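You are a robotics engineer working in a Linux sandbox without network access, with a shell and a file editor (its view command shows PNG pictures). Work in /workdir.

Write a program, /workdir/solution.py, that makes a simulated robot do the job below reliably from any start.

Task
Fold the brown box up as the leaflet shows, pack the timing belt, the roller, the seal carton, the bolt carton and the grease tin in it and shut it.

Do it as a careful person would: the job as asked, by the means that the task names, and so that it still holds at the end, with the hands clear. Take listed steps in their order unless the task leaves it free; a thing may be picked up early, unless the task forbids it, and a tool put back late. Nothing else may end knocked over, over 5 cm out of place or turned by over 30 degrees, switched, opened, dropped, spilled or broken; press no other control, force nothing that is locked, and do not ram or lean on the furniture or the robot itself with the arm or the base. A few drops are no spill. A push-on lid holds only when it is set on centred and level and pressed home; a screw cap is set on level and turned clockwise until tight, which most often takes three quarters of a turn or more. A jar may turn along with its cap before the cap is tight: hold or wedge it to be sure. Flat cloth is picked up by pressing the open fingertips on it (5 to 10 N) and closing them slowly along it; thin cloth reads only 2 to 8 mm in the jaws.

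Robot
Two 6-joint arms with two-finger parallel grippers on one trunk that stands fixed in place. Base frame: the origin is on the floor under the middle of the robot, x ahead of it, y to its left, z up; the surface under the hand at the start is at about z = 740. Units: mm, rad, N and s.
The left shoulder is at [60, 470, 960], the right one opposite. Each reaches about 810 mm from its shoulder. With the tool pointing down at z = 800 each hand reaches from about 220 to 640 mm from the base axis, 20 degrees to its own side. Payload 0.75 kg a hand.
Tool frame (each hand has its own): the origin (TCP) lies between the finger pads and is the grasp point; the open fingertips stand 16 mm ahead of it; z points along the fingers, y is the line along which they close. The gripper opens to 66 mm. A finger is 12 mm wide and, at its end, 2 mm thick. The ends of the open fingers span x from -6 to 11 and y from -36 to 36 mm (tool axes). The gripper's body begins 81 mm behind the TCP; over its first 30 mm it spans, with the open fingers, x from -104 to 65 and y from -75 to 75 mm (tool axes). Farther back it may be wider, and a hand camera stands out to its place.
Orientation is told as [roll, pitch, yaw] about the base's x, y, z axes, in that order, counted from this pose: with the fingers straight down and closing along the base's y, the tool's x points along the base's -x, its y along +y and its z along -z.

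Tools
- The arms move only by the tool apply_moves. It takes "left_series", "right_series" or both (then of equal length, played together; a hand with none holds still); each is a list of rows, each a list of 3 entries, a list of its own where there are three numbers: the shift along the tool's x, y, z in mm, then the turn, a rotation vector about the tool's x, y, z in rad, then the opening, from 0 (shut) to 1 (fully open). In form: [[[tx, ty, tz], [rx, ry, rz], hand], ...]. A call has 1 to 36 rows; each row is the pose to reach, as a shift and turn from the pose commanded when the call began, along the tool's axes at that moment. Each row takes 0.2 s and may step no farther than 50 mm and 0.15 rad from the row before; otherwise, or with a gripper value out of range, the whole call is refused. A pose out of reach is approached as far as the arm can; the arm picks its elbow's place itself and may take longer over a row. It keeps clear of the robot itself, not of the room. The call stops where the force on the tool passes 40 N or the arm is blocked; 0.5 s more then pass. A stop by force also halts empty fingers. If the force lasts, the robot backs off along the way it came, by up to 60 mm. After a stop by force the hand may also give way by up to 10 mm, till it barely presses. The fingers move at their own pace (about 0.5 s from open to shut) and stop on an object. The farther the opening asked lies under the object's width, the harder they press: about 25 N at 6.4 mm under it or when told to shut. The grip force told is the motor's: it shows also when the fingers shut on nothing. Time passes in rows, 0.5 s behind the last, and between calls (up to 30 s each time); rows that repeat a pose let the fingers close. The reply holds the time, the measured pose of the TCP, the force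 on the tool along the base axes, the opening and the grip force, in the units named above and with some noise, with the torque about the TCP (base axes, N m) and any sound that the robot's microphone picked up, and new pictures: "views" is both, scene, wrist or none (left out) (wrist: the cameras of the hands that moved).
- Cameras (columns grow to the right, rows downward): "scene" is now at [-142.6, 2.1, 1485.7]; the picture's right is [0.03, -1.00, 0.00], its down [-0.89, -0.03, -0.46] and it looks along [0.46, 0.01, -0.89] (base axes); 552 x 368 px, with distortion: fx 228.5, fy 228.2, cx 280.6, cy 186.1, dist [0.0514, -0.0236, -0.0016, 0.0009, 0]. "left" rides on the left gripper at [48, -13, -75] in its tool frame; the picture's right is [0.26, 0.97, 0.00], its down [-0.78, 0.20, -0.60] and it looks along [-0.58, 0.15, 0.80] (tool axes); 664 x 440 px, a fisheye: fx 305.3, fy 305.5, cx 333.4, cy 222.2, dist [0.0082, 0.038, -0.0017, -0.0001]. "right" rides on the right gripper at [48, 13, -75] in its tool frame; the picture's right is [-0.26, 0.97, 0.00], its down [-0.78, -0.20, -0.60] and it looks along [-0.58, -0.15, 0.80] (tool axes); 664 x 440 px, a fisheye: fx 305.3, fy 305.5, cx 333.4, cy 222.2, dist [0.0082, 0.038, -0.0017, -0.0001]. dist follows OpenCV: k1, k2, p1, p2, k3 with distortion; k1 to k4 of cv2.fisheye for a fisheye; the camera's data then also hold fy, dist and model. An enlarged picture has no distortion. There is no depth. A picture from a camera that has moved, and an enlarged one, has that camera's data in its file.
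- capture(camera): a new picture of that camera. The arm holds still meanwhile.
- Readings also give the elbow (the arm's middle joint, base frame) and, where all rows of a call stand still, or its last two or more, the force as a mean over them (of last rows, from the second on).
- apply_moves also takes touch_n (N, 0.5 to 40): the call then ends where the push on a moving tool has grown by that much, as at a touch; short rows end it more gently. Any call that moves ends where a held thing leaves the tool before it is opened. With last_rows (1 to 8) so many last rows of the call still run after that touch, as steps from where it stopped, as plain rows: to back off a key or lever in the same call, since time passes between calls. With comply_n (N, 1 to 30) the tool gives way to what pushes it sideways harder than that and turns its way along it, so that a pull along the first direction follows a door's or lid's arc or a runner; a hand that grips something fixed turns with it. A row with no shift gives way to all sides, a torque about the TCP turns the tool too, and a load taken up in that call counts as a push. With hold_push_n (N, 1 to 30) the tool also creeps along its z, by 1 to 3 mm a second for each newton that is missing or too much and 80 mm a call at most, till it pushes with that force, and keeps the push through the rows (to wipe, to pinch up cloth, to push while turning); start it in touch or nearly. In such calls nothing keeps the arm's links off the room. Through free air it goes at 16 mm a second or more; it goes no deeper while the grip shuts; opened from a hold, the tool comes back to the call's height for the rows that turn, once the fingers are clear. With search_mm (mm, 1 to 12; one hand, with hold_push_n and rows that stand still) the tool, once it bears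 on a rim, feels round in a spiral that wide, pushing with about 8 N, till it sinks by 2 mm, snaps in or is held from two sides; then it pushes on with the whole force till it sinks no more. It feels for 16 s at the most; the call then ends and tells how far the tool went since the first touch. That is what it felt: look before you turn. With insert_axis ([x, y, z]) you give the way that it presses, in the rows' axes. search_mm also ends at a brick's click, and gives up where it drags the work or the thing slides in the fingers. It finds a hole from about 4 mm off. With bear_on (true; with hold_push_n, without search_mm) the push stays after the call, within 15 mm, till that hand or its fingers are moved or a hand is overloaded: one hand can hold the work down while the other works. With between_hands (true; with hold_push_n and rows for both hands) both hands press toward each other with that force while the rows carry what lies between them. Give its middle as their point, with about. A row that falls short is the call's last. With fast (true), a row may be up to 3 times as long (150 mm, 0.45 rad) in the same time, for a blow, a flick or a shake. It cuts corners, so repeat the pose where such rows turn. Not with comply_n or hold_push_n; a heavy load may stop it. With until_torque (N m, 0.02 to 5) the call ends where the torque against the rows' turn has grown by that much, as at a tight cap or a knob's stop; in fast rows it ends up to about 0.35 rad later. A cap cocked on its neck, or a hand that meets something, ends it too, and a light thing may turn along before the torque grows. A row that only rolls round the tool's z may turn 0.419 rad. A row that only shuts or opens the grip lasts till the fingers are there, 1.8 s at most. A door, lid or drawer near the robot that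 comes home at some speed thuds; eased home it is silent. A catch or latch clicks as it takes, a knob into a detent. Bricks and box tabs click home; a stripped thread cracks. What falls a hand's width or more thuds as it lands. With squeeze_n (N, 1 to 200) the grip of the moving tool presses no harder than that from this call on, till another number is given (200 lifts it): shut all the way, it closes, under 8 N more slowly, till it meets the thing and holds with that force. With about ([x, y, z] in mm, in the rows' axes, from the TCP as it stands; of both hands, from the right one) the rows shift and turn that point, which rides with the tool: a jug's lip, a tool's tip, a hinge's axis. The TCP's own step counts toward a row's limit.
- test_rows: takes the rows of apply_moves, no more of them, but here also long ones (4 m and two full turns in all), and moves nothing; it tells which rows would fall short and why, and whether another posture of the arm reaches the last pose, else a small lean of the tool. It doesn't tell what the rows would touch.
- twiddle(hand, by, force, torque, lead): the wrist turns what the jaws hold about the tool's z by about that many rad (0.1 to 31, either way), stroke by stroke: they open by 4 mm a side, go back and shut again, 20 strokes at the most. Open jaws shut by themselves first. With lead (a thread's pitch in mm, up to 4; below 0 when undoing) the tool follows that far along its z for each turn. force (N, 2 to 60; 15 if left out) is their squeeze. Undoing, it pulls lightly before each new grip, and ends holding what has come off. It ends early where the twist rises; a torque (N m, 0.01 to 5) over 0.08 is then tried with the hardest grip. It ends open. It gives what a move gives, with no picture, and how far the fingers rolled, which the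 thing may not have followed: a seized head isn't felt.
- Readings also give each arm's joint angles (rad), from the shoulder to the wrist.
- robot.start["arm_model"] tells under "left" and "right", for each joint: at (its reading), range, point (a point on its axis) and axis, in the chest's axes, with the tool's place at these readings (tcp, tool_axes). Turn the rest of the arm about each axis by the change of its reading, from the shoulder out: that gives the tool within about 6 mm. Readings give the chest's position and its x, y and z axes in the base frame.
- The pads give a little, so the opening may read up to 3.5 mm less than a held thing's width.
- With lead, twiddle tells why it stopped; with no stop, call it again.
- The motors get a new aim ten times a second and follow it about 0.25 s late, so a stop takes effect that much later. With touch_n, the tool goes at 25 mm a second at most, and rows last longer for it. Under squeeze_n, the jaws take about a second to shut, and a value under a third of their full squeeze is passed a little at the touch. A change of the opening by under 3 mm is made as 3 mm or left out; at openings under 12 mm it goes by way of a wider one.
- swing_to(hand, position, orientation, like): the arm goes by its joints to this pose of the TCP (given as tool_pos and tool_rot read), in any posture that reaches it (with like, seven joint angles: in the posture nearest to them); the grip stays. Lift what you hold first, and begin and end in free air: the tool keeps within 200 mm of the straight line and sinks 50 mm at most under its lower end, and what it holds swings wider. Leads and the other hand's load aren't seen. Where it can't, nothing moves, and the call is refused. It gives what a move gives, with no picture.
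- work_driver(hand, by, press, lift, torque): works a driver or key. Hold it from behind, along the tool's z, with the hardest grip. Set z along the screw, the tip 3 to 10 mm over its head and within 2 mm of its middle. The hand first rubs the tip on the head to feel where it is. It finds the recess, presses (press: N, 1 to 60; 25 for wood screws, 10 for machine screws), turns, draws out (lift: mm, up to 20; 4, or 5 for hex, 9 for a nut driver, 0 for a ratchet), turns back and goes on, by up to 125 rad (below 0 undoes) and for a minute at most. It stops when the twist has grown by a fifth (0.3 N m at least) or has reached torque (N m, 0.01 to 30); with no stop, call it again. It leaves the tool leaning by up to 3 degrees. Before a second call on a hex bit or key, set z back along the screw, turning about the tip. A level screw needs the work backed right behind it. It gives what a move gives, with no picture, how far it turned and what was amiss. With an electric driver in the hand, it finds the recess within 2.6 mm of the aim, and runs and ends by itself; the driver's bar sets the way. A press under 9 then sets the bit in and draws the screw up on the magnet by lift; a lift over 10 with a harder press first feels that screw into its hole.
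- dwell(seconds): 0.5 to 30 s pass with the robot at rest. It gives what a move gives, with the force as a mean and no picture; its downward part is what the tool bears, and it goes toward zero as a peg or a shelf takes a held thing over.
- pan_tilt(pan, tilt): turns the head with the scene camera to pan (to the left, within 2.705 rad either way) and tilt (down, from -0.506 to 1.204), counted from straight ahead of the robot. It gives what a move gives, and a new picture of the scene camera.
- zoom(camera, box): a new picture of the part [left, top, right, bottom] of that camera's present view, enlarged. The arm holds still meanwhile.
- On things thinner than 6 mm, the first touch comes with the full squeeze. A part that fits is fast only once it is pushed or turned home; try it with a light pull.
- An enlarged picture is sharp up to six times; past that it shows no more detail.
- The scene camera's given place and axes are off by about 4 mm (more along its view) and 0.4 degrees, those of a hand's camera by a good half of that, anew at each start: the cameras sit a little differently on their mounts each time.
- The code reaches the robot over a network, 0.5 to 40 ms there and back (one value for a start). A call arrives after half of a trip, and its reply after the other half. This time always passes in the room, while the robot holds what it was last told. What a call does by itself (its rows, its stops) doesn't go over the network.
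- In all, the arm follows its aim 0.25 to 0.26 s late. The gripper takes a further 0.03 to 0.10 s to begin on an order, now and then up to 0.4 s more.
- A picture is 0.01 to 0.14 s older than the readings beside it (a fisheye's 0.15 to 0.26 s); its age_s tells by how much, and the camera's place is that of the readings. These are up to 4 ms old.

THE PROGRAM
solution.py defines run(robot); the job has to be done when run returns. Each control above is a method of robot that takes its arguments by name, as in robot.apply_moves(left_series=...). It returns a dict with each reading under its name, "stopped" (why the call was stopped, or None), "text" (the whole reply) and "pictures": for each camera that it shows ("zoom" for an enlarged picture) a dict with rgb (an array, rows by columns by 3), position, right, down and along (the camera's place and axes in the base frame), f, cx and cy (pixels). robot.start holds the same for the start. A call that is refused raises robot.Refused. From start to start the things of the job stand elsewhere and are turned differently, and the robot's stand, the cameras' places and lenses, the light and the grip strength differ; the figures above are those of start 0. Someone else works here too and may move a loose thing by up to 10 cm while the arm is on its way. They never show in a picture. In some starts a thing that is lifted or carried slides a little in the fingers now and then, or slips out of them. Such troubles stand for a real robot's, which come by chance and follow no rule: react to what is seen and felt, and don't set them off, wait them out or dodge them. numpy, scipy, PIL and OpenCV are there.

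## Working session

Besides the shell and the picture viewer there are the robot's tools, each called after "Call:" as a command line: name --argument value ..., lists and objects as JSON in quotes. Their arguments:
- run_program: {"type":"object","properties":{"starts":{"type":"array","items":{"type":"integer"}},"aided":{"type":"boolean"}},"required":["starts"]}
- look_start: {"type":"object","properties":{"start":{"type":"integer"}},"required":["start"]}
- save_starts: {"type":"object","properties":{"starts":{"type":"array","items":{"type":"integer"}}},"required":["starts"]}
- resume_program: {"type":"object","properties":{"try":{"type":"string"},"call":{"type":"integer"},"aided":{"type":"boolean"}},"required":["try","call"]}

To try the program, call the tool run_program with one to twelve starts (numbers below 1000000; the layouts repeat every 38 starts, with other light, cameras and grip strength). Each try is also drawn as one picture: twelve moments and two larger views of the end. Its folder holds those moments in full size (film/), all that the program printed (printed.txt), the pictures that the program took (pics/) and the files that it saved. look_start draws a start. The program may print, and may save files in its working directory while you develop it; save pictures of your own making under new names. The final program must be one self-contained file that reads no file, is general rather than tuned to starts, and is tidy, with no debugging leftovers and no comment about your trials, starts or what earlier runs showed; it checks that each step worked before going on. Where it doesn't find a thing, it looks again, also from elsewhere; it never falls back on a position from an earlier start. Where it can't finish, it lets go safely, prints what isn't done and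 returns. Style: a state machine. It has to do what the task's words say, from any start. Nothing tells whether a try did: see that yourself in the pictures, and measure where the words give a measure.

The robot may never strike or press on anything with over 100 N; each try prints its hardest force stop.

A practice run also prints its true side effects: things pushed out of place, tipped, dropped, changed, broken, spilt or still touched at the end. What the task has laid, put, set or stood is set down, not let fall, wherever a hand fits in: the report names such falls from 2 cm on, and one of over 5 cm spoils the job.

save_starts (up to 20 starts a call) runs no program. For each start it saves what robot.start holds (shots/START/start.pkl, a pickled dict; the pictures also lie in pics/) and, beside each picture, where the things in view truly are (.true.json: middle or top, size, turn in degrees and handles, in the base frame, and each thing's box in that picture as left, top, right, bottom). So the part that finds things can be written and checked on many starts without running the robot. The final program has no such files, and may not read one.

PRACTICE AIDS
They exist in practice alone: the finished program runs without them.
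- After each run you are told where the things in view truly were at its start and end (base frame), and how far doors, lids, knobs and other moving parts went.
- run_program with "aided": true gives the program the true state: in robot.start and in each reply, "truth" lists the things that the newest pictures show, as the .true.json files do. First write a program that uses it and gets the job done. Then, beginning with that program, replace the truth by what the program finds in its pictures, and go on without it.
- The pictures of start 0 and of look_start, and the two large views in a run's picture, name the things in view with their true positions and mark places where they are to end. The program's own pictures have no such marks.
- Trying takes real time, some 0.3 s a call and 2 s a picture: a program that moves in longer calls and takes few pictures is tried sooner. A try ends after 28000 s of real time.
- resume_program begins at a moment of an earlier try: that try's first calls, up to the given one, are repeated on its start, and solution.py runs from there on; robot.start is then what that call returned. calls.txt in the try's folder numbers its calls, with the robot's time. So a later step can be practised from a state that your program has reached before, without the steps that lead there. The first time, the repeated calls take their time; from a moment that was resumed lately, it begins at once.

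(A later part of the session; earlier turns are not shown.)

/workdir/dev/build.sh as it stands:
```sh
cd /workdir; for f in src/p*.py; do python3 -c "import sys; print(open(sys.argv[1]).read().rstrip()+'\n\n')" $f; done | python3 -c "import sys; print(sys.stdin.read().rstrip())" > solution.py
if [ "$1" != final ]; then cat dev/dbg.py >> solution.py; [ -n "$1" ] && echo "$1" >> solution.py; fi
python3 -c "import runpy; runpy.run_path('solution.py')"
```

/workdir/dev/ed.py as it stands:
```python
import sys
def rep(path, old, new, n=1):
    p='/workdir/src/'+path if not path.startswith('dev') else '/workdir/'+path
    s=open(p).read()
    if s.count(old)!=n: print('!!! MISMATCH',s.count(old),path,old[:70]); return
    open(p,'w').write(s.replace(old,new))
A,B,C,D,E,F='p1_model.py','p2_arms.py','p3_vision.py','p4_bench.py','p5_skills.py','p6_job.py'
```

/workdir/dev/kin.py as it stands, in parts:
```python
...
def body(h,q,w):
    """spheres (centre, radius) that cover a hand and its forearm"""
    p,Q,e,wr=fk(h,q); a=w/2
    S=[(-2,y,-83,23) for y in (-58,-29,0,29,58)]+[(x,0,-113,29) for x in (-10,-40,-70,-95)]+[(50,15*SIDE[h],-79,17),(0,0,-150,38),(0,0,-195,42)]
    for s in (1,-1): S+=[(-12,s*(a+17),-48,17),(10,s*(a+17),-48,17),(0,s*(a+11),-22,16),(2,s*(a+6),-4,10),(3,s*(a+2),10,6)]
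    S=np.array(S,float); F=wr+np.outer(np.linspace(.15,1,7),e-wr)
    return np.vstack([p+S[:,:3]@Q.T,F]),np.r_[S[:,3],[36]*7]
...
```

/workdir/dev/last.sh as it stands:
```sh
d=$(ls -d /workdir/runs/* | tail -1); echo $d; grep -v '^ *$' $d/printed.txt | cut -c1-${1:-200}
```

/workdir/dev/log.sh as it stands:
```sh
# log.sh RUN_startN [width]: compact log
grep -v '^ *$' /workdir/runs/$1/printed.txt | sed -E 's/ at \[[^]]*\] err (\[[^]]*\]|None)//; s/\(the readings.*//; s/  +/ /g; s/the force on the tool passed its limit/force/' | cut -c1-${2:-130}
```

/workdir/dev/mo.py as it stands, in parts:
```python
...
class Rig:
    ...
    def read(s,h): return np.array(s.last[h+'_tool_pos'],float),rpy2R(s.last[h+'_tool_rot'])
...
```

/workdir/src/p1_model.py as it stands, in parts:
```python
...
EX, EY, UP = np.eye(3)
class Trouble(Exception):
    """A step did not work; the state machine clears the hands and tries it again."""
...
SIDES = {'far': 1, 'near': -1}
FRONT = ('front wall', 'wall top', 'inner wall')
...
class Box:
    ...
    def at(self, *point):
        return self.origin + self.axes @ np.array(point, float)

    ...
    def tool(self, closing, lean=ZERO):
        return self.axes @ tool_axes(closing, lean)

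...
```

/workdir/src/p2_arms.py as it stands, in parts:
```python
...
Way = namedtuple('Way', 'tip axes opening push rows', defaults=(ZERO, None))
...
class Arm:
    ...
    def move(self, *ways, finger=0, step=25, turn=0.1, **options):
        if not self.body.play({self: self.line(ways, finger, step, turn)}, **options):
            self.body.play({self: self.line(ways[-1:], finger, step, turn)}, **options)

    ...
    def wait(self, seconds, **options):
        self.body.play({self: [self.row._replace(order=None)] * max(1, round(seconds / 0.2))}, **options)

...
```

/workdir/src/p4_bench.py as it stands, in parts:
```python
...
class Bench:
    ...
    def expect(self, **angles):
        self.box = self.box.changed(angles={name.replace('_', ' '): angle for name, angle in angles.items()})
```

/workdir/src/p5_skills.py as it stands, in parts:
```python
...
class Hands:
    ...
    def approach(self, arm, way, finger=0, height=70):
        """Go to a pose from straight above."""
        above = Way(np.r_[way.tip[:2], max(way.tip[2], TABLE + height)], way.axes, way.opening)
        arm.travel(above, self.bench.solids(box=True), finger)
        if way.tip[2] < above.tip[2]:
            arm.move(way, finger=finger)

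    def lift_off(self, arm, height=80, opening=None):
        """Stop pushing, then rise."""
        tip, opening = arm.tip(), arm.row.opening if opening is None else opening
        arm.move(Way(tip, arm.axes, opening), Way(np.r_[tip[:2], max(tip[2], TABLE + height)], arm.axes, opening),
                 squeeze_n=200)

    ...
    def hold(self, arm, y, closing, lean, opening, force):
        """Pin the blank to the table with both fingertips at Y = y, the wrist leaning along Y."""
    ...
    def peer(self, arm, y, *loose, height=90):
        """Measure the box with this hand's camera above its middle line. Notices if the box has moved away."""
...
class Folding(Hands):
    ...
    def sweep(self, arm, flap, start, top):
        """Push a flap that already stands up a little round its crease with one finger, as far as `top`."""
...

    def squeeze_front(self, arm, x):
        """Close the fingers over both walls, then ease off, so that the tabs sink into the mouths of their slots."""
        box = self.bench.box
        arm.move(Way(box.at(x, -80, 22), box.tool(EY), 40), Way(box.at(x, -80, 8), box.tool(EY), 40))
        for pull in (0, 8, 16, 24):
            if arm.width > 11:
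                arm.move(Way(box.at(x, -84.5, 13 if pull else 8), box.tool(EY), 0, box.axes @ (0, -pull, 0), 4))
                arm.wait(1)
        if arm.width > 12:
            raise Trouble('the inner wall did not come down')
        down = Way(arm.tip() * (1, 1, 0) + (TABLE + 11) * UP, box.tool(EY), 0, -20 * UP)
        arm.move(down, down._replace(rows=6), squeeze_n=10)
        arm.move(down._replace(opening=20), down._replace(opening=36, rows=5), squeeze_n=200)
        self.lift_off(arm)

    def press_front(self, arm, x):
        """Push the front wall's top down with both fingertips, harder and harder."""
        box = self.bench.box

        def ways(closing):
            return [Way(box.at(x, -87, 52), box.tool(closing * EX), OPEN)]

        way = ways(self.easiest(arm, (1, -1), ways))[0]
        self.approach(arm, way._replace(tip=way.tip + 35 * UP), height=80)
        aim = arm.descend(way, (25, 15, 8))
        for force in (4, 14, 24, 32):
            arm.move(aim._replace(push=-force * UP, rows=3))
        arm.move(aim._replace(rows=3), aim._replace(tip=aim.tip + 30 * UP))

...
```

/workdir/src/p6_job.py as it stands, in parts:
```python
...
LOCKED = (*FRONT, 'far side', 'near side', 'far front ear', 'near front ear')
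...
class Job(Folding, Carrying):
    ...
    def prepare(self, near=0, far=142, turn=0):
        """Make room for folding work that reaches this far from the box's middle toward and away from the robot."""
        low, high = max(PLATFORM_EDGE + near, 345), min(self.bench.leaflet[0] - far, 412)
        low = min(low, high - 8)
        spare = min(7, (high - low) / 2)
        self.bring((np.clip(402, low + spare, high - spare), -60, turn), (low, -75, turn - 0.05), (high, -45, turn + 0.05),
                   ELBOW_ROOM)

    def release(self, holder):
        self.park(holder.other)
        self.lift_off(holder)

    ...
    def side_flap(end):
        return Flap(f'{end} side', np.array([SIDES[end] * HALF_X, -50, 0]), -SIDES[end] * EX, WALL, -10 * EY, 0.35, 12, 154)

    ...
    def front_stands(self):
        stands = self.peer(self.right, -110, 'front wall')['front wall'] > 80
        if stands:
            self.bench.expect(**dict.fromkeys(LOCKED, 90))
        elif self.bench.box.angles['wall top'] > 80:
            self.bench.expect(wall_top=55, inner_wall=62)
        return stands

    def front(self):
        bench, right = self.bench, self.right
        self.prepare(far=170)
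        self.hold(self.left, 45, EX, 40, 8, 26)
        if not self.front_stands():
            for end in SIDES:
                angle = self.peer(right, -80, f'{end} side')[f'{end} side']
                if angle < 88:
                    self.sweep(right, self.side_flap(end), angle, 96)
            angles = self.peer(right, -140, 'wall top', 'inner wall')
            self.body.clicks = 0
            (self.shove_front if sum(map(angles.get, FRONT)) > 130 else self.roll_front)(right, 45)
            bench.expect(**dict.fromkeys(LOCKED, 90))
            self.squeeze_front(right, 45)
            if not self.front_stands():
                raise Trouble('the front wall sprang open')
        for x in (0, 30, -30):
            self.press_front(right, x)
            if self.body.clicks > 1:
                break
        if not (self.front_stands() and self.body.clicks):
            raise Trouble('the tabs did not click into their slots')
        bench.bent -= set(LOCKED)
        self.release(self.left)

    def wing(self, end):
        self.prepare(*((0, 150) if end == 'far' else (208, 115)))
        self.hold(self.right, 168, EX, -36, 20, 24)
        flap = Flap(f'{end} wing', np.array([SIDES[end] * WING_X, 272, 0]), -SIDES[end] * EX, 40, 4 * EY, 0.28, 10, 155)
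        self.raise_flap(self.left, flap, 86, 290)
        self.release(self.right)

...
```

```bash
cd /workdir; sh dev/last.sh 130
```

```text
/workdir/runs/099_start19
restored /workdir/runs/090_start19/st_895.2_275.pkl 895.2
  look0[466] s q=0.99 at [402.  -50.7  -1. ] err [3.8 3.3 0.3] nbe=88/76
  look1[473] r q=0.99 at [402.9 -51.7  -0.9] err [4.1 2.9 0.5] fw=52/51 nbe=88/76
  shove_front[476] w=42.1 fw=90 wt=53 iw=64 fs=90 ffe=90 fbe=87 ns=89 nbe=76
first      [90.0, 70.5, 109.7] 270.2 w 8.2 g 28.0 tip [ 49.1 -88.7   9.1]
reset      [90.0, 70.3, 109.9] 270.2 w 8.2 g 28.4 tip [ 48.6 -88.7  10.6]
 open      [89.8, 69.7, 108.6] 268.1 w 16.4 g 0.0 tip [ 45.8 -91.   12.6]
 up        [89.8, 69.7, 108.5] 268.0 w 16.4 g 0.1 tip [ 45.1 -90.7  19.1]
 again 200 [90.4, 76.0, 104.3] 270.7 w 8.2 g 32.0 tip [ 46.1 -90.6  18.6]
   NOTE[484] heard: click, click EXP:17
 open      [89.5, 79.6, 99.4] 268.5 w 15.6 g 0.1 tip [ 45.2 -91.    4.7]
reset      [89.6, 80.0, 100.5] 270.1 w 8.6 g 25.7 tip [ 45.5 -90.4   9.4]
 open      [89.5, 79.6, 99.4] 268.5 w 16.0 g 0.0 tip [ 45.9 -89.5  11.9]
 up        [89.5, 79.6, 99.4] 268.5 w 16.0 g 0.1 tip [ 45.  -89.3  19.4]
 again 15  [90.3, 80.7, 99.8] 270.8 w 9.0 g 19.0 tip [ 47.3 -90.5  12.9]
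 open      [89.5, 80.3, 98.8] 268.6 w 16.4 g 0.0 tip [ 46.1 -90.6   5.1]
reset      [89.6, 80.5, 100.0] 270.1 w 8.6 g 20.0 tip [ 45.8 -90.6   8.2]
 open      [89.5, 80.0, 99.0] 268.5 w 16.4 g 0.0 tip [ 46.4 -89.3  11.7]
 up        [89.5, 80.0, 99.0] 268.5 w 16.4 g 0.0 tip [ 45.8 -89.9  18.1]
 again 200 [90.5, 80.8, 99.7] 271.0 w 8.6 g 31.9 tip [ 47.  -90.3  17.1]
 open      [89.5, 80.6, 98.4] 268.5 w 16.0 g 0.0 tip [ 43.9 -90.3   4.4]
reset      [89.6, 80.8, 99.7] 270.1 w 8.6 g 24.5 tip [ 44.1 -90.    7.5]
 open      [89.5, 80.3, 98.7] 268.5 w 16.0 g 0.0 tip [ 44.6 -89.8  13.3]
 up        [89.5, 80.3, 98.7] 268.5 w 16.0 g 0.0 tip [ 44.4 -90.3  19.7]
 again 10  [90.0, 81.3, 99.2] 270.5 w 9.0 g 15.4 tip [ 46.8 -90.6   9.6]
 open      [89.5, 80.8, 98.2] 268.5 w 16.4 g 0.0 tip [ 46.1 -90.4   5.8]
reset      [89.6, 80.8, 99.7] 270.1 w 8.2 g 29.4 tip [ 45.9 -90.6   9. ]
 open      [89.5, 80.3, 98.7] 268.5 w 16.4 g 0.0 tip [ 46.  -89.4  12.8]
 up        [89.5, 80.3, 98.7] 268.5 w 16.4 g 0.2 tip [ 45.5 -89.   24.9]
 again 20  [90.0, 80.6, 99.9] 270.5 w 9.0 g 18.9 tip [ 48.9 -91.   15.3]
 open      [89.5, 80.2, 98.8] 268.5 w 16.4 g 0.1 tip [ 45.8 -89.9   4.9]
reset      [89.6, 80.4, 100.0] 270.0 w 8.6 g 20.1 tip [ 45.7 -90.3   8.5]
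 open      [89.5, 80.1, 99.0] 268.6 w 16.4 g 0.1 tip [ 46.6 -90.2  13.1]
 up        [89.5, 80.1, 99.0] 268.6 w 16.4 g 0.0 tip [ 46.8 -90.   23.7]
 again 15  [90.0, 80.6, 99.9] 270.5 w 9.0 g 17.8 tip [ 49.1 -90.7  13.7]
 open      [89.5, 80.1, 98.9] 268.5 w 16.4 g 0.0 tip [ 46.9 -89.7   6.1]
final fw=90 wt=80 iw=99 fs=90 ffe=90 fbe=87 ns=89 nbe=76
```

```bash
cd /workdir; python3 - <<'EOF'
exec(open('/workdir/dev/ed.py').read())
s=open('src/'+E).read()
a=s.index("    def squeeze_front("); b=s.index("    def press_front(")
s=s[:a]+'''    def squeeze_front(self, arm, x):
        """Close the fingers over both walls; then stroke the inner wall down until its tabs click into their slots."""
        box = self.bench.box

        def way(y, z, opening, pull=0, press=0, rows=None):
            return Way(box.at(x, y, z), box.tool(EY), opening, -box.axes @ (0, pull, press), rows)

        arm.move(way(-80, 22, 40), way(-80, 8, 40))
        for pull in (0, 8, 16, 24):
            if arm.width > 11:
                arm.move(way(-84.5, 13 if pull else 8, 0, pull, rows=4))
                arm.wait(1)
        if arm.width > 12:
            raise Trouble('the inner wall did not come down')
        for _ in range(3):
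            if not self.body.clicks:
                arm.move(way(-88, 12, 0, rows=2), way(-88, 12, 16, rows=4), way(-88, 22, 16, rows=4))
                arm.move(way(-88, 19, 0, press=6), way(-88, 7, 0, press=15, rows=8))
                arm.move(way(-88, 7, 0, press=5), way(-88, 7, 16, rows=4))
        self.lift_off(arm, opening=30)

'''+s[b:]
open('src/'+E,'w').write(s)
rep(E,"def press_front(self, arm, x):","def press_front(self, arm):")
rep(E,"box.at(x, -87, 52)","box.at(0, -87, 52)")
rep(E,"(4, 14, 24, 32)","(4, 13, 21, 27)")
s=open('src/'+F).read()
a=s.index("    def front(self)"); b=s.index("    def wing(")
s=s[:a]+'''    def front(self):
        bench, right, x = self.bench, self.right, 45
        self.prepare(far=170)
        self.hold(self.left, 45, EX, 40, 8, 26)
        if self.front_stands():
            self.approach(right, Way(bench.box.at(x, -80, 22), bench.box.tool(EY), 40))
        else:
            for end in SIDES:
                angle = self.peer(right, -80, f'{end} side')[f'{end} side']
                if angle < 88:
                    self.sweep(right, self.side_flap(end), angle, 96)
            angles = self.peer(right, -140, 'wall top', 'inner wall')
            self.body.clicks = 0
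            (self.shove_front if sum(map(angles.get, FRONT)) > 130 else self.roll_front)(right, x)
            bench.expect(**dict.fromkeys(LOCKED, 90))
        self.squeeze_front(right, x)
        if not self.front_stands():
            raise Trouble('the front wall sprang open')
        self.press_front(right)
        if not (self.front_stands() and self.body.clicks):
            raise Trouble('the tabs did not click into their slots')
        bench.bent -= set(LOCKED)
        self.release(self.left)

'''+s[b:]
open('src/'+F,'w').write(s)
EOF
sh dev/build.sh "MAX_FAIL=8"
```

```text
(no output)
```

Call:
run_program --starts '[0,5,12,19]' --aided true

```text
start 0: the program ran to its end; ended at 1864 s after 1018 calls; force stops 8, the hardest at 41 N; side effects: none; picture: runs/100_start0/film.png
truly, at the start (base frame, mm): brown box middle [386.0, -140.0, 741.0], turned -10.0 degrees; timing belt middle [377.0, -413.0, 753.0], turned -6.0 degrees; brown box inside top [387.0, -138.0, 743.0], turned -10.0 degrees; roller middle [679.0, -340.0, 753.0], turned 98.0 degrees; seal carton middle [429.0, 380.0, 751.0], turned -71.0 degrees; bolt carton middle [488.0, 258.0, 752.0], turned 88.0 degrees; grease tin middle [315.0, 238.0, 752.0], turned 60.0 degrees; brown box front wall middle [366.0, -254.0, 741.0], turned to -0.0 degrees (shut 90.0, open 0.0); brown box wall top middle [362.0, -281.0, 741.0], turned to -0.0 degrees (shut 90.0, open 0.0); brown box inner wall middle [357.0, -308.0, 741.0], turned to 0.0 degrees (shut 90.0, open 0.0); brown box left lid wing middle [312.0, 106.0, 741.0], turned to 0.0 degrees (shut 90.0, open 0.0); brown box left front ear middle [242.0, -234.0, 741.0], turned to -0.0 degrees (shut 90.0, open 0.0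); brown box left side middle [263.0, -118.0, 741.0], turned to 0.0 degrees (shut 90.0, open 0.0); brown box right front ear middle [490.0, -278.0, 741.0], turned to -0.0 degrees (shut 90.0, open 0.0); brown box right side middle [510.0, -162.0, 741.0], turned to 0.0 degrees (shut 90.0, open 0.0); brown box lid middle [426.0, 83.0, 741.0], turned to 0.0 degrees (shut 90.0, open 0.0)
truly, at the end (base frame, mm): brown box middle [384.0, -31.0, 741.0], turned 2.0 degrees; timing belt middle [330.0, -25.0, 756.0], turned 93.0 degrees; vice jaw middle [233.0, -830.0, 950.0], slid to -0.0 (shut 0.0, open 80.0); vice screw bar middle [158.0, -830.0, 926.0], turned to -0.0 degrees (shut 0.0, open 200.0); scrap tray middle [475.0, 660.0, 753.0], turned -90.0 degrees
truly, parts that move: brown box front wall turns from 90 (shut) to 0 (open) degrees: -0 at the start, -1.1 to 90.5 on the way, 89.4 at the end; brown box wall top turns from 90 (shut) to 0 (open) degrees: -0 at the start, -0 to 98 on the way, 94.9 at the end; brown box inner wall turns from 90 (shut) to 0 (open) degrees: 0 at the start, -1.3 to 109.2 on the way, 84.2 at the end; brown box left lid wing turns from 90 (shut) to 0 (open) degrees: 0 at the start, 0 to 157 on the way, 88.5 at the end; brown box left front ear turns from 90 (shut) to 0 (open) degrees: -0 at the start, -72.9 to 161.9 on the way, 89.6 at the end; brown box left side turns from 90 (shut) to 0 (open) degrees: 0 at the start, 0 to 159.2 on the way, 90.1 at the end; brown box right front ear turns from 90 (shut) to 0 (open) degrees: -0 at the start, -76.7 to 157.8 on the way, 89.6 at the end; brown box right side turns from 90 (shut) to 0 (open) degrees: 0 at the start, 0 to 160.4 on the way, 89.8 at the end

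start 5: the program ran to its end; ended at 2062 s after 1124 calls; force stops 6, the hardest at 42 N; side effects: none; picture: runs/100_start5/film.png
truly, at the start (base frame, mm): brown box middle [308.0, -122.0, 741.0], turned 1.0 degrees; timing belt middle [408.0, -385.0, 753.0], turned -127.0 degrees; brown box inside top [308.0, -120.0, 743.0], turned 1.0 degrees; roller middle [512.0, -302.0, 753.0], turned -93.0 degrees; seal carton middle [299.0, 355.0, 751.0], turned -32.0 degrees; bolt carton middle [604.0, 267.0, 752.0], turned -135.0 degrees; grease tin middle [457.0, 260.0, 752.0], turned -174.0 degrees; brown box front wall middle [309.0, -238.0, 741.0], turned to -0.0 degrees (shut 90.0, open 0.0); brown box lid middle [304.0, 104.0, 741.0], turned to 0.0 degrees (shut 90.0, open 0.0); brown box right front ear middle [435.0, -238.0, 741.0], turned to -0.0 degrees (shut 90.0, open 0.0); brown box lid flap middle [303.0, 210.0, 741.0], turned to 0.0 degrees (shut 90.0, open 0.0); brown box wall top middle [310.0, -265.0, 741.0], turned to -0.0 degrees (shut 90.0, open 0.0); brown box right side middle [433.0, -120.0, 741.0], turned to 0.0 degrees (shut 90.0, open 0.0); brown box inner wall middle [310.0, -292.0, 741.0], turned to 0.0 degrees (shut 90.0, open 0.0); brown box right lid wing middle [420.0, 109.0, 741.0], turned to 0.0 degrees (shut 90.0, open 0.0); brown box left lid wing middle [188.0, 106.0, 741.0], turned to 0.0 degrees (shut 90.0, open 0.0)
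truly, at the end (base frame, mm): brown box middle [385.0, -21.0, 741.0], turned 0.0 degrees; timing belt middle [331.0, -18.0, 756.0], turned -90.0 degrees; brown box inside top [385.0, -20.0, 743.0], turned 0.0 degrees; vice jaw middle [133.0, -780.0, 950.0], slid to -0.0 (shut 0.0, open 80.0); scrap tray middle [375.0, 710.0, 753.0], turned -90.0 degrees
truly, parts that move: brown box front wall turns from 90 (shut) to 0 (open) degrees: -0 at the start, -0.2 to 90.5 on the way, 89.4 at the end; brown box lid turns from 90 (shut) to 0 (open) degrees: 0 at the start, -0.4 to 92.8 on the way, 92.8 at the end; brown box right front ear turns from 90 (shut) to 0 (open) degrees: -0 at the start, -74.6 to 148.4 on the way, 89.6 at the end; brown box lid flap turns from 90 (shut) to 0 (open) degrees: 0 at the start, 0 to 103.7 on the way, 86.7 at the end; brown box wall top turns from 90 (shut) to 0 (open) degrees: -0 at the start, -0 to 97.6 on the way, 91 at the end; brown box right side turns from 90 (shut) to 0 (open) degrees: 0 at the start, 0 to 159.8 on the way, 89.9 at the end; brown box inner wall turns from 90 (shut) to 0 (open) degrees: 0 at the start, 0 to 109.6 on the way, 88.2 at the end; brown box right lid wing turns from 90 (shut) to 0 (open) degrees: 0 at the start, 0 to 160.8 on the way, 90.3 at the end

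start 12: the program ran to its end; ended at 416 s after 186 calls; force stops 0; side effects: none; picture: runs/100_start12/film.png
truly, at the start (base frame, mm): brown box middle [454.0, 13.0, 741.0], turned -14.0 degrees; timing belt middle [588.0, -365.0, 753.0], turned 180.0 degrees; brown box inside top [454.0, 14.0, 743.0], turned -14.0 degrees; roller middle [377.0, -352.0, 753.0], turned -171.0 degrees; seal carton middle [323.0, 458.0, 751.0], turned 128.0 degrees; bolt carton middle [749.0, 354.0, 752.0], turned -71.0 degrees; grease tin middle [671.0, 402.0, 752.0], turned 168.0 degrees; brown box left lid wing middle [396.0, 263.0, 741.0], turned to 0.0 degrees (shut 90.0, open 0.0); brown box lid middle [508.0, 232.0, 741.0], turned to 0.0 degrees (shut 90.0, open 0.0); brown box left back ear middle [359.0, 154.0, 741.0], turned to 0.0 degrees (shut 90.0, open 0.0); brown box left front ear middle [304.0, -71.0, 741.0], turned to -0.0 degrees (shut 90.0, open 0.0); brown box wall top middle [420.0, -126.0, 741.0], turned to -0.0 degrees (shut 90.0, open 0.0); brown box inner wall middle [413.0, -153.0, 741.0], turned to 0.0 degrees (shut 90.0, open 0.0); brown box front wall middle [426.0, -100.0, 741.0], turned to -0.0 degrees (shut 90.0, open 0.0); brown box lid flap middle [533.0, 335.0, 741.0], turned to 0.0 degrees (shut 90.0, open 0.0); brown box back wall middle [481.0, 125.0, 741.0], turned to -0.0 degrees (shut 90.0, open 0.0)
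truly, at the end (base frame, mm): brown box middle [408.0, -54.0, 741.0], turned 0.0 degrees; timing belt middle [588.0, -365.0, 753.0], turned 180.0 degrees; brown box inside top [408.0, -52.0, 743.0], turned 0.0 degrees; roller middle [335.0, -402.0, 753.0], turned -171.0 degrees; seal carton middle [323.0, 458.0, 751.0], turned 128.0 degrees; bolt carton middle [749.0, 354.0, 752.0], turned -71.0 degrees; grease tin middle [671.0, 402.0, 752.0], turned 168.0 degrees; vice jaw middle [283.0, -680.0, 950.0], slid to -0.0 (shut 0.0, open 80.0); vice screw bar middle [208.0, -680.0, 926.0], turned to -0.0 degrees (shut 0.0, open 200.0); brown box lid flap middle [409.0, 278.0, 742.0], turned to 0.5 degrees (shut 90.0, open 0.0); brown box inner wall middle [407.0, -224.0, 742.0], turned to -0.0 degrees (shut 90.0, open 0.0); brown box left lid wing middle [293.0, 176.0, 742.0], turned to 0.3 degrees (shut 90.0, open 0.0); brown box wall top middle [407.0, -197.0, 742.0], turned to -0.0 degrees (shut 90.0, open 0.0); brown box left front ear middle [282.0, -171.0, 742.0], turned to 0.0 degrees (shut 90.0, open 0.0)
truly, parts that move: brown box left lid wing turns from 90 (shut) to 0 (open) degrees: 0 at the start, 0 to 0.4 on the way, 0.3 at the end; brown box lid turns from 90 (shut) to 0 (open) degrees: 0 at the start, -0.2 to 0 on the way, -0 at the end; brown box left back ear turns from 90 (shut) to 0 (open) degrees: 0 at the start, 0 to 0.2 on the way, 0.2 at the end; brown box left front ear turns from 90 (shut) to 0 (open) degrees: -0 at the start, -0 to -0 on the way, 0 at the end; brown box wall top turns from 90 (shut) to 0 (open) degrees: -0 at the start, -0 to -0 on the way, -0 at the end; brown box inner wall turns from 90 (shut) to 0 (open) degrees: 0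 at the start, 0 to 0 on the way, -0 at the end; brown box front wall turns from 90 (shut) to 0 (open) degrees: -0 at the start, -0 to 0.2 on the way, 0.2 at the end; brown box lid flap turns from 90 (shut) to 0 (open) degrees: 0 at the start, 0 to 0.6 on the way, 0.5 at the end

start 19: the program ran to its end; ended at 1768 s after 950 calls; force stops 4, the hardest at 40 N; side effects: none; picture: runs/100_start19/film.png
truly, at the start (base frame, mm): brown box middle [328.0, -68.0, 741.0], turned 25.0 degrees; timing belt middle [494.0, -430.0, 753.0], turned -20.0 degrees; brown box inside top [327.0, -67.0, 743.0], turned 25.0 degrees; roller middle [358.0, -466.0, 753.0], turned -18.0 degrees; seal carton middle [400.0, 382.0, 751.0], turned 116.0 degrees; bolt carton middle [617.0, 185.0, 752.0], turned -31.0 degrees; grease tin middle [496.0, 230.0, 752.0], turned 154.0 degrees; brown box front wall middle [377.0, -173.0, 741.0], turned to -0.0 degrees (shut 90.0, open 0.0); brown box right back ear middle [393.0, 89.0, 741.0], turned to 0.0 degrees (shut 90.0, open 0.0); brown box wall top middle [388.0, -198.0, 741.0], turned to -0.0 degrees (shut 90.0, open 0.0); brown box inner wall middle [400.0, -222.0, 741.0], turned to -0.0 degrees (shut 90.0, open 0.0); brown box right lid wing middle [336.0, 189.0, 741.0], turned to 0.0 degrees (shut 90.0, open 0.0); brown box back wall middle [279.0, 37.0, 741.0], turned to -0.0 degrees (shut 90.0, open 0.0); brown box lid middle [232.0, 137.0, 741.0], turned to -0.0 degrees (shut 90.0, open 0.0); brown box right front ear middle [491.0, -122.0, 741.0], turned to -0.0 degrees (shut 90.0, open 0.0); brown box left front ear middle [264.0, -228.0, 741.0], turned to -0.0 degrees (shut 90.0, open 0.0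)
truly, at the end (base frame, mm): brown box middle [376.0, -23.0, 741.0], turned 0.0 degrees; timing belt middle [324.0, -20.0, 756.0], turned -91.0 degrees; brown box inside top [376.0, -21.0, 743.0], turned 0.0 degrees; vice jaw middle [183.0, -830.0, 950.0], slid to -0.0 (shut 0.0, open 80.0); scrap tray middle [425.0, 660.0, 753.0], turned -90.0 degrees
truly, parts that move: brown box front wall turns from 90 (shut) to 0 (open) degrees: -0 at the start, -0.2 to 90.5 on the way, 89.4 at the end; brown box right back ear turns from 90 (shut) to 0 (open) degrees: 0 at the start, -75 to 159 on the way, 89.4 at the end; brown box wall top turns from 90 (shut) to 0 (open) degrees: -0 at the start, -0.1 to 89.4 on the way, 88.7 at the end; brown box inner wall turns from 90 (shut) to 0 (open) degrees: -0 at the start, -0 to 110.8 on the way, 90.5 at the end; brown box right lid wing turns from 90 (shut) to 0 (open) degrees: 0 at the start, 0 to 155.4 on the way, 88.6 at the end; brown box back wall turns from 90 (shut) to 0 (open) degrees: -0 at the start, -0.2 to 90.5 on the way, 87.4 at the end; brown box lid turns from 90 (shut) to 0 (open) degrees: -0 at the start, -0.3 to 92.9 on the way, 92.9 at the end; brown box right front ear turns from 90 (shut) to 0 (open) degrees: -0 at the start, -75 to 161.3 on the way, 89.6 at the end
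```

```bash
cd /workdir; cat > dev/ev.sh <<'EOF'
# ev.sh RUN [width]: notable events
grep -v '^ *$' /workdir/runs/$1/printed.txt | grep -E '^(Failed|Not done|The box|final|Trace|.*Error)|NOTE|drag\[|tug\[|MISSING|^==' | grep -v "held thing" | sed -E 's/\(the readings.*//; s/  +/ /g; s/stopped in row [0-9]+ //; s/ @call / @/' | awk '/^==/{h=$0; next} {if(h!=""){printf "%s:\n", h; h=""} print}' | cut -c1-${2:-140}
EOF
for s in 0 5 19; do echo "--- $s"; sh dev/ev.sh 100_start$s; done; sh dev/log.sh 100_start12 | tail -25
```

```text
--- 0
== raise the far side @58 t=102:
 drag[120] [402. -60. 0.]
== raise the near side @176 t=302:
 drag[188] [403. -60. 0.]
== lock the front wall @403 t=736:
 NOTE[411] (left hand): the force on the tool passed its limit at 40 N drag:1192 bring:1820 prepare:1828
Failed to lock the front wall: a move was stopped: (left hand): the force on the tool passed its limit at 40 N 
== lock the front wall @416 t=771:
 NOTE[423] (left hand): the force on the tool passed its limit at 40 N drag:1192 bring:1820 prepare:1828
Failed to lock the front wall: a move was stopped: (left hand): the force on the tool passed its limit at 40 N 
== lock the front wall @428 t=802:
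 drag[439] [402. -60. 0.]
 NOTE[479] heard: click, click squeeze_front:1399 front:1902
== raise the near wing @555 t=1016:
 drag[568] [402. -60. 0.]
== slide the box between the hands @675 t=1246:
 drag[688] [370. -15. 0.]
== shut the box @856 t=1556:
 NOTE[878] (right hand): the force on the tool passed its limit at 40 N tuck_flap:1494 shut:1981
Failed to shut the box: a move was stopped: (right hand): the force on the tool passed its limit at 40 N 
== shut the box @883 t=1609:
 NOTE[905] (right hand): the force on the tool passed its limit at 40 N tuck_flap:1494 shut:1981
Failed to shut the box: a move was stopped: (right hand): the force on the tool passed its limit at 40 N 
== shut the box @910 t=1660:
 NOTE[932] (right hand): the force on the tool passed its limit at 40 N tuck_flap:1494 shut:1981
Failed to shut the box: a move was stopped: (right hand): the force on the tool passed its limit at 40 N 
== shut the box @937 t=1711:
 NOTE[959] (right hand): the force on the tool passed its limit at 41 N tuck_flap:1494 shut:1981
Failed to shut the box: a move was stopped: (right hand): the force on the tool passed its limit at 41 N 
== shut the box @964 t=1762:
 NOTE[986] (right hand): the force on the tool passed its limit at 41 N tuck_flap:1494 shut:1981
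Failed to shut the box: a move was stopped: (right hand): the force on the tool passed its limit at 41 N 
== shut the box @991 t=1813:
 NOTE[1013] (right hand): the force on the tool passed its limit at 41 N tuck_flap:1494 shut:1981
Failed to shut the box: a move was stopped: (right hand): the force on the tool passed its limit at 41 N 
== shut the box @1018 t=1864:
Not done: shut the box.
final 
--- 5
== raise the far side @57 t=103:
 NOTE[132] (right hand): the force on the tool passed its limit at 40 N drag:1192 bring:1820 prepare:1828
Failed to raise the far side: a move was stopped: (right hand): the force on the tool passed its limit at 40 N 
== raise the far side @137 t=226:
 drag[148] [360. -60. 0.]
 NOTE[177] (left hand): the force on the tool passed its limit at 40 N pinch:1247 raise_flap:1307 side:1849
Failed to raise the far side: a move was stopped: (left hand): the force on the tool passed its limit at 40 N 
== raise the near side @224 t=393:
 NOTE[249] (right hand): the force on the tool passed its limit at 40 N drag:1192 bring:1820 prepare:1828
Failed to raise the near side: a move was stopped: (right hand): the force on the tool passed its limit at 40 N 
== raise the near side @254 t=451:
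 drag[265] [397. -60. 0.1]
 drag[278] [397. -60. 0.1]
== fold the near back ear in @333 t=598:
 drag[345] [383. -60. 0.]
 drag[358] [383. -60. 0.]
 drag[371] [383. -60. 0.]
== fold the near front ear in @401 t=741:
 drag[413] [383. -60. 0.]
 drag[426] [383. -60. 0.]
 drag[456] [383. -60. 0.]
== fold the far back ear in @486 t=904:
 drag[498] [365. -60. 0.]
== lock the front wall @589 t=1113:
 drag[601] [353. -60. 0.]
 NOTE[665] heard: click, click squeeze_front:1399 front:1902
 NOTE[665] (right hand): the force on the tool passed its limit at 42 N squeeze_front:1399 front:1902
Failed to lock the front wall: a move was stopped: (right hand): the force on the tool passed its limit at 42 N 
== raise the far wing @702 t=1302:
 NOTE[719] (right hand): the force on the tool passed its limit at 40 N pinch:1247 raise_flap:1307 wing:1915
Failed to raise the far wing: a move was stopped: (right hand): the force on the tool passed its limit at 40 N 
== raise the near wing @767 t=1429:
 NOTE[793] (left hand): the force on the tool passed its limit at 40 N drag:1192 bring:1820 prepare:1828
Failed to raise the near wing: a move was stopped: (left hand): the force on the tool passed its limit at 40 N 
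== raise the near wing @798 t=1494:
 drag[809] [402. -60. 0.]
== slide the box between the hands @914 t=1697:
 drag[927] [370. -15. 0.]
== shut the box @1095 t=2004:
The box is folded, packed and shut.
final 
--- 19
== raise the far side @57 t=108:
 NOTE[98] (left hand): the force on the tool passed its limit at 40 N drag:1192 bring:1820 prepare:1828
Failed to raise the far side: a move was stopped: (left hand): the force on the tool passed its limit at 40 N 
== raise the far side @103 t=192:
 NOTE[110] (left hand): the force on the tool passed its limit at 40 N drag:1192 bring:1820 prepare:1828
Failed to raise the far side: a move was stopped: (left hand): the force on the tool passed its limit at 40 N 
== raise the far side @115 t=220:
 NOTE[122] (left hand): the force on the tool passed its limit at 40 N drag:1192 bring:1820 prepare:1828
Failed to raise the far side: a move was stopped: (left hand): the force on the tool passed its limit at 40 N 
== raise the far side @127 t=249:
 drag[138] [400. -60. 0.]
 drag[151] [400. -60. 0.]
 drag[164] [400. -60. 0.]
 drag[177] [400. -60. 0.]
 drag[190] [400. -60. 0.]
== lock the front wall @459 t=897:
 NOTE[468] (left hand): the force on the tool passed its limit at 40 N drag:1192 bring:1820 prepare:1828
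Failed to lock the front wall: a move was stopped: (left hand): the force on the tool passed its limit at 40 N 
== lock the front wall @473 t=931:
 drag[484] [393. -60. 0.]
 NOTE[526] heard: click, click squeeze_front:1400 front:1902
== raise the near wing @602 t=1154:
 drag[615] [402. -60. 0.]
== slide the box between the hands @725 t=1382:
 drag[738] [370. -15. 0.]
== pack the roller @764 t=1450:
Failed to pack the roller: a part slipped out of the fingers.
== shut the box @921 t=1709:
The box is folded, packed and shut.
final 
 look6[103] s q=0.99
 look7[110] r q=1.00 fs=-0/0 ffe=0/0 fbe=-0/0
Failed to raise the far side: a pose is out of the right hand's reach.
== raise the far side @call 117 t=232
 look8[118] s q=0.99
 look9[125] r q=0.99 fs=0/0 ffe=0/0 fbe=0/0
Failed to raise the far side: a pose is out of the right hand's reach.
== raise the far side @call 131 t=270
 look10[132] s q=0.99
 look11[139] r q=0.99 fs=-0/0 ffe=0/0 fbe=0/0
Failed to raise the far side: a pose is out of the right hand's reach.
== raise the far side @call 145 t=306
 look12[146] s q=0.99
 look13[153] r q=1.00 fs=-0/0 ffe=0/0 fbe=0/0
Failed to raise the far side: a pose is out of the right hand's reach.
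== raise the far side @call 159 t=343
 look14[160] s q=0.99
 look15[167] r q=0.99 fs=-0/0 ffe=0/0 fbe=0/0
Failed to raise the far side: a pose is out of the right hand's reach.
== raise the far side @call 173 t=380
 look16[174] s q=0.99
 look17[181] r q=0.99 fs=-0/0 ffe=-0/0 fbe=0/0
Failed to raise the far side: a pose is out of the right hand's reach.
Not done: raise the far side, raise the near side, fold the near back ear in, fold the near front ear in, fold the far back ear in
final 
```

View /workdir/runs/100_start5/film.png

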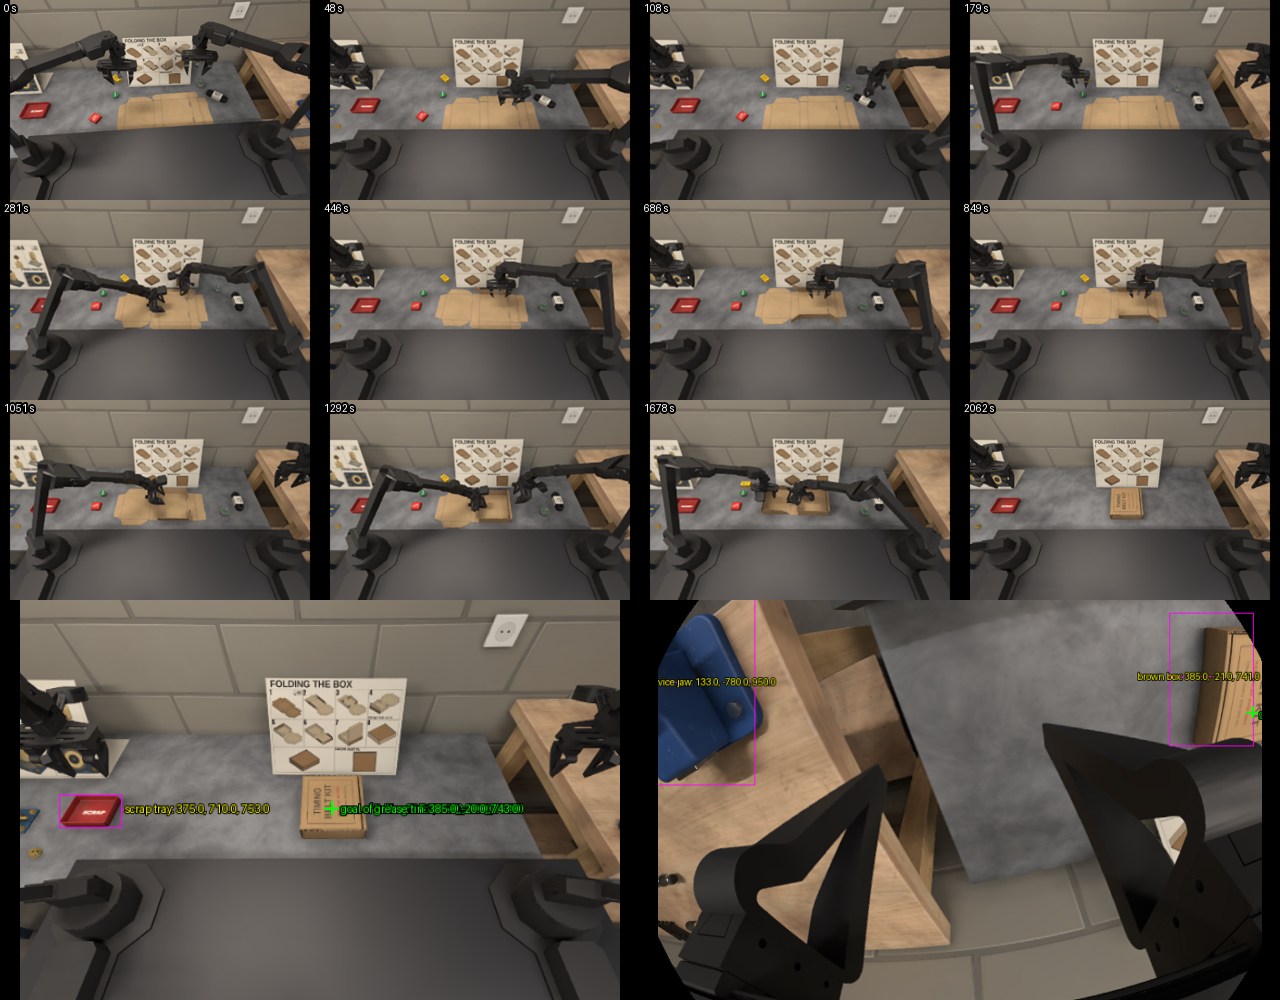

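```bash
cd /workdir; dg(){ awk -v a=$2 -v b=$3 '$1>=a && $1<=b' runs/$1/moves.txt | grep -E '^[0-9]+ drag' | sed -E 's/ #.*//; s/\. / /g; s/\.\]/]/g; s/ +/ /g; s/ w [0-9.\/]+ g [0-9]+//g; s/ drag.*:[0-9]+ \|/ |/' | cut -c1-210; }; dg 100_start19 90 178; grep -A1 -B1 'drag\[1[3-9]' runs/100_start19/printed.txt | sed -E 's/ err.*//; s/ +/ /g' | grep look; dg 100_start0 405 425
```

```text
97 | l* at [266 163 4] err [-1.9 1.4 -1 ] push [ 0 0 -17] F [-1 4 20] | r* at [343 -89 4] err [-2.3 -1.7 -0.7] push [ 0 0 -17] F [-4 -7 25]
98 | l* at [380 167 4] err [-101.4 -2.6 -0.2] push [ 5 0 -17] F [-1 2 7] | r* at [376 -86 4] err [-29.8 -4.5 -0.3] push [ 5 0 -17] F [ 0 -0 4]
109 | l* at [276 163 4] err [-3.3 3 -0.9] push [ 0 0 -17] F [-4 6 24] | r* at [351 -90 4] err [-2.3 -1.5 -0.7] push [ 0 0 -17] F [-1 -3 21]
110 | l* at [384 167 4] err [-94.5 -2 -0.3] push [ 5 0 -17] F [-2 3 8] | r* at [380 -87 4] err [-24.8 -6.1 -0.3] push [ 5 1 -17] F [2 1 5]
121 | l* at [288 161 4] err [-2.1 2 -1.1] push [ 0 0 -17] F [-4 5 23] | r* at [359 -93 4] err [-1.6 -1.8 -0.6] push [ 0 0 -17] F [-4 -5 26]
122 | l* at [388 166 4] err [-94.1 -3.1 -0.2] push [ 5 0 -17] F [-1 3 8] | r* at [383 -88 4] err [-22.6 -6.6 -0.4] push [ 5 1 -17] F [2 1 5]
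133 | l* at [255 144 4] err [-3.1 3.3 -0.8] push [ 0 0 -17] F [-2 5 22] | r* at [363 -93 4] err [-5.1 -1.5 -0.5] push [ 0 0 -17] F [-4 -4 25]
134 | l* at [351 161 4] err [-12.5 -6.2 -1.2] push [ 5 1 -17] F [-12 2 16] | r* at [384 -88 4] err [ 6.4 -6.9 -0.6] push [ 5 1 -17] F [-5 -5 18]
135 | l* at [410 177 4] err [-14.2 -10.7 -1.8] push [ 5 1 -17] F [-13 1 20] | r* at [388 -81 4] err [ 12.7 -10.1 -0.5] push [ 5 1 -17] F [-0 -4 16]
136 | l* at [439 187 4] err [-16.4 -13.5 -1.8] push [ 5 1 -17] F [-12 -4 18] | r* at [387 -77 4] err [ 16.4 -10.2 -0.5] push [ 5 1 -17] F [ 3 -0 12]
137 | l* at [442 190 4] err [-16.2 -15.7 -1.8] push [ 5 1 -17] F [-9 -5 19] | r* at [383 -76 4] err [ 18.6 -11 -0.2] push [ 5 1 -17] F [8 5 6]
138 | l* at [426 174 72] err [-1.8 -1 -0.9] push [0 0 0] F [ 0 -1 -2] | r* at [401 -87 74] err [-0.3 1 -2 ] push [0 0 0] F [ 0 0 -3]
146 | l* at [396 170 4] err [-5.4 1.9 -1.5] push [ 0 0 -17] F [-3 4 21] | r* at [414 -89 4] err [-4.1 -0.9 -0.7] push [ 0 0 -17] F [-5 -4 25]
147 | l* at [400 173 4] err [-7.1 -0.2 -1.7] push [ 4 3 -17] F [-12 1 18] | r* at [405 -87 4] err [ 2.1 -3.5 -0.5] push [ -5 2 -17] F [ 9 1 12]
148 | l* at [403 176 4] err [-8.9 -2.8 -1.6] push [ 4 3 -17] F [-8 -0 19] | r* at [396 -83 4] err [ 6.6 -6 -0.6] push [ -5 2 -17] F [11 0 11]
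149 | l* at [406 179 4] err [-9.9 -4.6 -1.7] push [ 4 3 -17] F [-11 1 20] | r* at [390 -80 4] err [ 8.3 -7.2 -0.4] push [ -5 2 -17] F [11 0 10]
150 | l* at [407 181 4] err [-10.3 -6.1 -1.7] push [ 4 3 -17] F [-7 -3 18] | r* at [387 -79 4] err [ 7.9 -7.8 -0.3] push [ -5 2 -17] F [ 9 -1 11]
151 | l* at [396 175 72] err [-2 -0.1 -0.5] push [0 0 0] F [-1 1 -3] | r* at [395 -87 74] err [-0.7 0.7 -2.7] push [0 0 0] F [-0 0 -2]
159 | l* at [398 172 4] err [-4.8 1.4 -1.5] push [ 0 0 -17] F [-2 3 22] | r* at [411 -88 4] err [-3.2 -1.1 -0.7] push [ 0 0 -17] F [-6 -4 21]
160 | l* at [400 174 4] err [-6.1 0.5 -1.6] push [ 3 2 -17] F [-7 2 17] | r* at [404 -86 4] err [ 1.4 -2.8 -0.6] push [ -5 1 -17] F [ 6 -1 12]
161 | l* at [402 175 4] err [-7.4 -0.8 -1.6] push [ 3 2 -17] F [-7 2 18] | r* at [397 -84 4] err [ 3.9 -4.2 -0.3] push [ -5 1 -17] F [11 2 11]
162 | l* at [404 177 4] err [-8.5 -2.8 -1.6] push [ 3 2 -17] F [-10 2 19] | r* at [393 -82 4] err [ 6.2 -5.9 -0.3] push [ -5 1 -17] F [11 2 11]
163 | l* at [405 179 4] err [-9.3 -4.3 -1.6] push [ 3 2 -17] F [-5 -1 19] | r* at [390 -81 4] err [ 4.9 -6.4 -0.5] push [ -5 1 -17] F [ 6 -2 10]
164 | l* at [396 174 72] err [-2 0.3 -0.9] push [0 0 0] F [ 0 -0 -2] | r* at [395 -87 73] err [-2.3 -0.7 -2.3] push [0 0 0] F [-0 1 -2]
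172 | l* at [398 172 4] err [-5.1 0.4 -1.6] push [ 0 0 -17] F [-3 3 24] | r* at [409 -88 4] err [-4.4 -2.1 -0.7] push [ 0 0 -17] F [-4 -5 24]
173 | l* at [400 174 4] err [-6.4 -0.8 -1.6] push [ 2 2 -17] F [-6 1 22] | r* at [403 -86 4] err [-0.9 -3.6 -0.6] push [ -5 2 -17] F [ 7 -1 12]
174 | l* at [402 176 4] err [-6.9 -2.2 -1.5] push [ 2 2 -17] F [-7 3 20] | r* at [398 -84 4] err [ 4.1 -5.4 -0.4] push [ -5 2 -17] F [ 7 -2 8]
175 | l* at [403 177 4] err [-7.8 -3.9 -1.5] push [ 2 2 -17] F [-5 -3 20] | r* at [392 -82 4] err [ 7.6 -7 -0.6] push [ -5 2 -17] F [11 2 10]
176 | l* at [404 179 4] err [-8.7 -5.2 -1.6] push [ 2 2 -17] F [-2 -5 18] | r* at [389 -80 4] err [ 6.4 -7.1 -0.2] push [ -5 2 -17] F [10 -1 11]
177 | l* at [395 174 72] err [-1.5 0.1 -0.8] push [0 0 0] F [ 1 0 -3] | r* at [395 -88 74] err [-1.5 -1.7 -1.6] push [0 0 0] F [ 1 1 -3]
 look7[128] s q=0.99 at [352.3 -70.4 24.4]
 look8[141] s q=0.99 at [411.9 -64.1 3.9]
 look9[154] s q=0.99 at [409.4 -62.6 2.8]
 look10[167] s q=0.99 at [407.8 -62.6 2.3]
 look11[180] s q=0.99 at [407.2 -62.4 2.2]
 look12[193] s q=1.00 at [405.6 -62.1 1.8]
410 | l* at [381 207 4] err [-2.7 1.1 -1.6] push [ 0 0 -17] F [-2 3 20] | r* at [402 -52 4] err [-2.1 -1.1 -0.2] push [ 0 0 -17] F [-3 -3 23]
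411 | l* at [395 187 4] err [-11.7 15.1 -0.9] push [ 3 -4 -17] F [ 2 -1 5] | r* at [402 -72 4] err [-0.9 13.2 2.6] push [ -0 -5 -17] F [-2 -4 0]
422 | l* at [385 202 4] err [-4.8 5.5 -1.6] push [ 0 0 -17] F [-4 3 23] | r* at [402 -58 4] err [-4.9 1.8 -0.3] push [ 0 0 -17] F [-4 -8 24]
423 | l* at [397 186 4] err [-9 14.6 -1.2] push [ 3 -4 -17] F [ 3 -1 4] | r* at [402 -74 4] err [-2.9 11.4 1.5] push [ -0 -5 -17] F [-3 -3 0]
```

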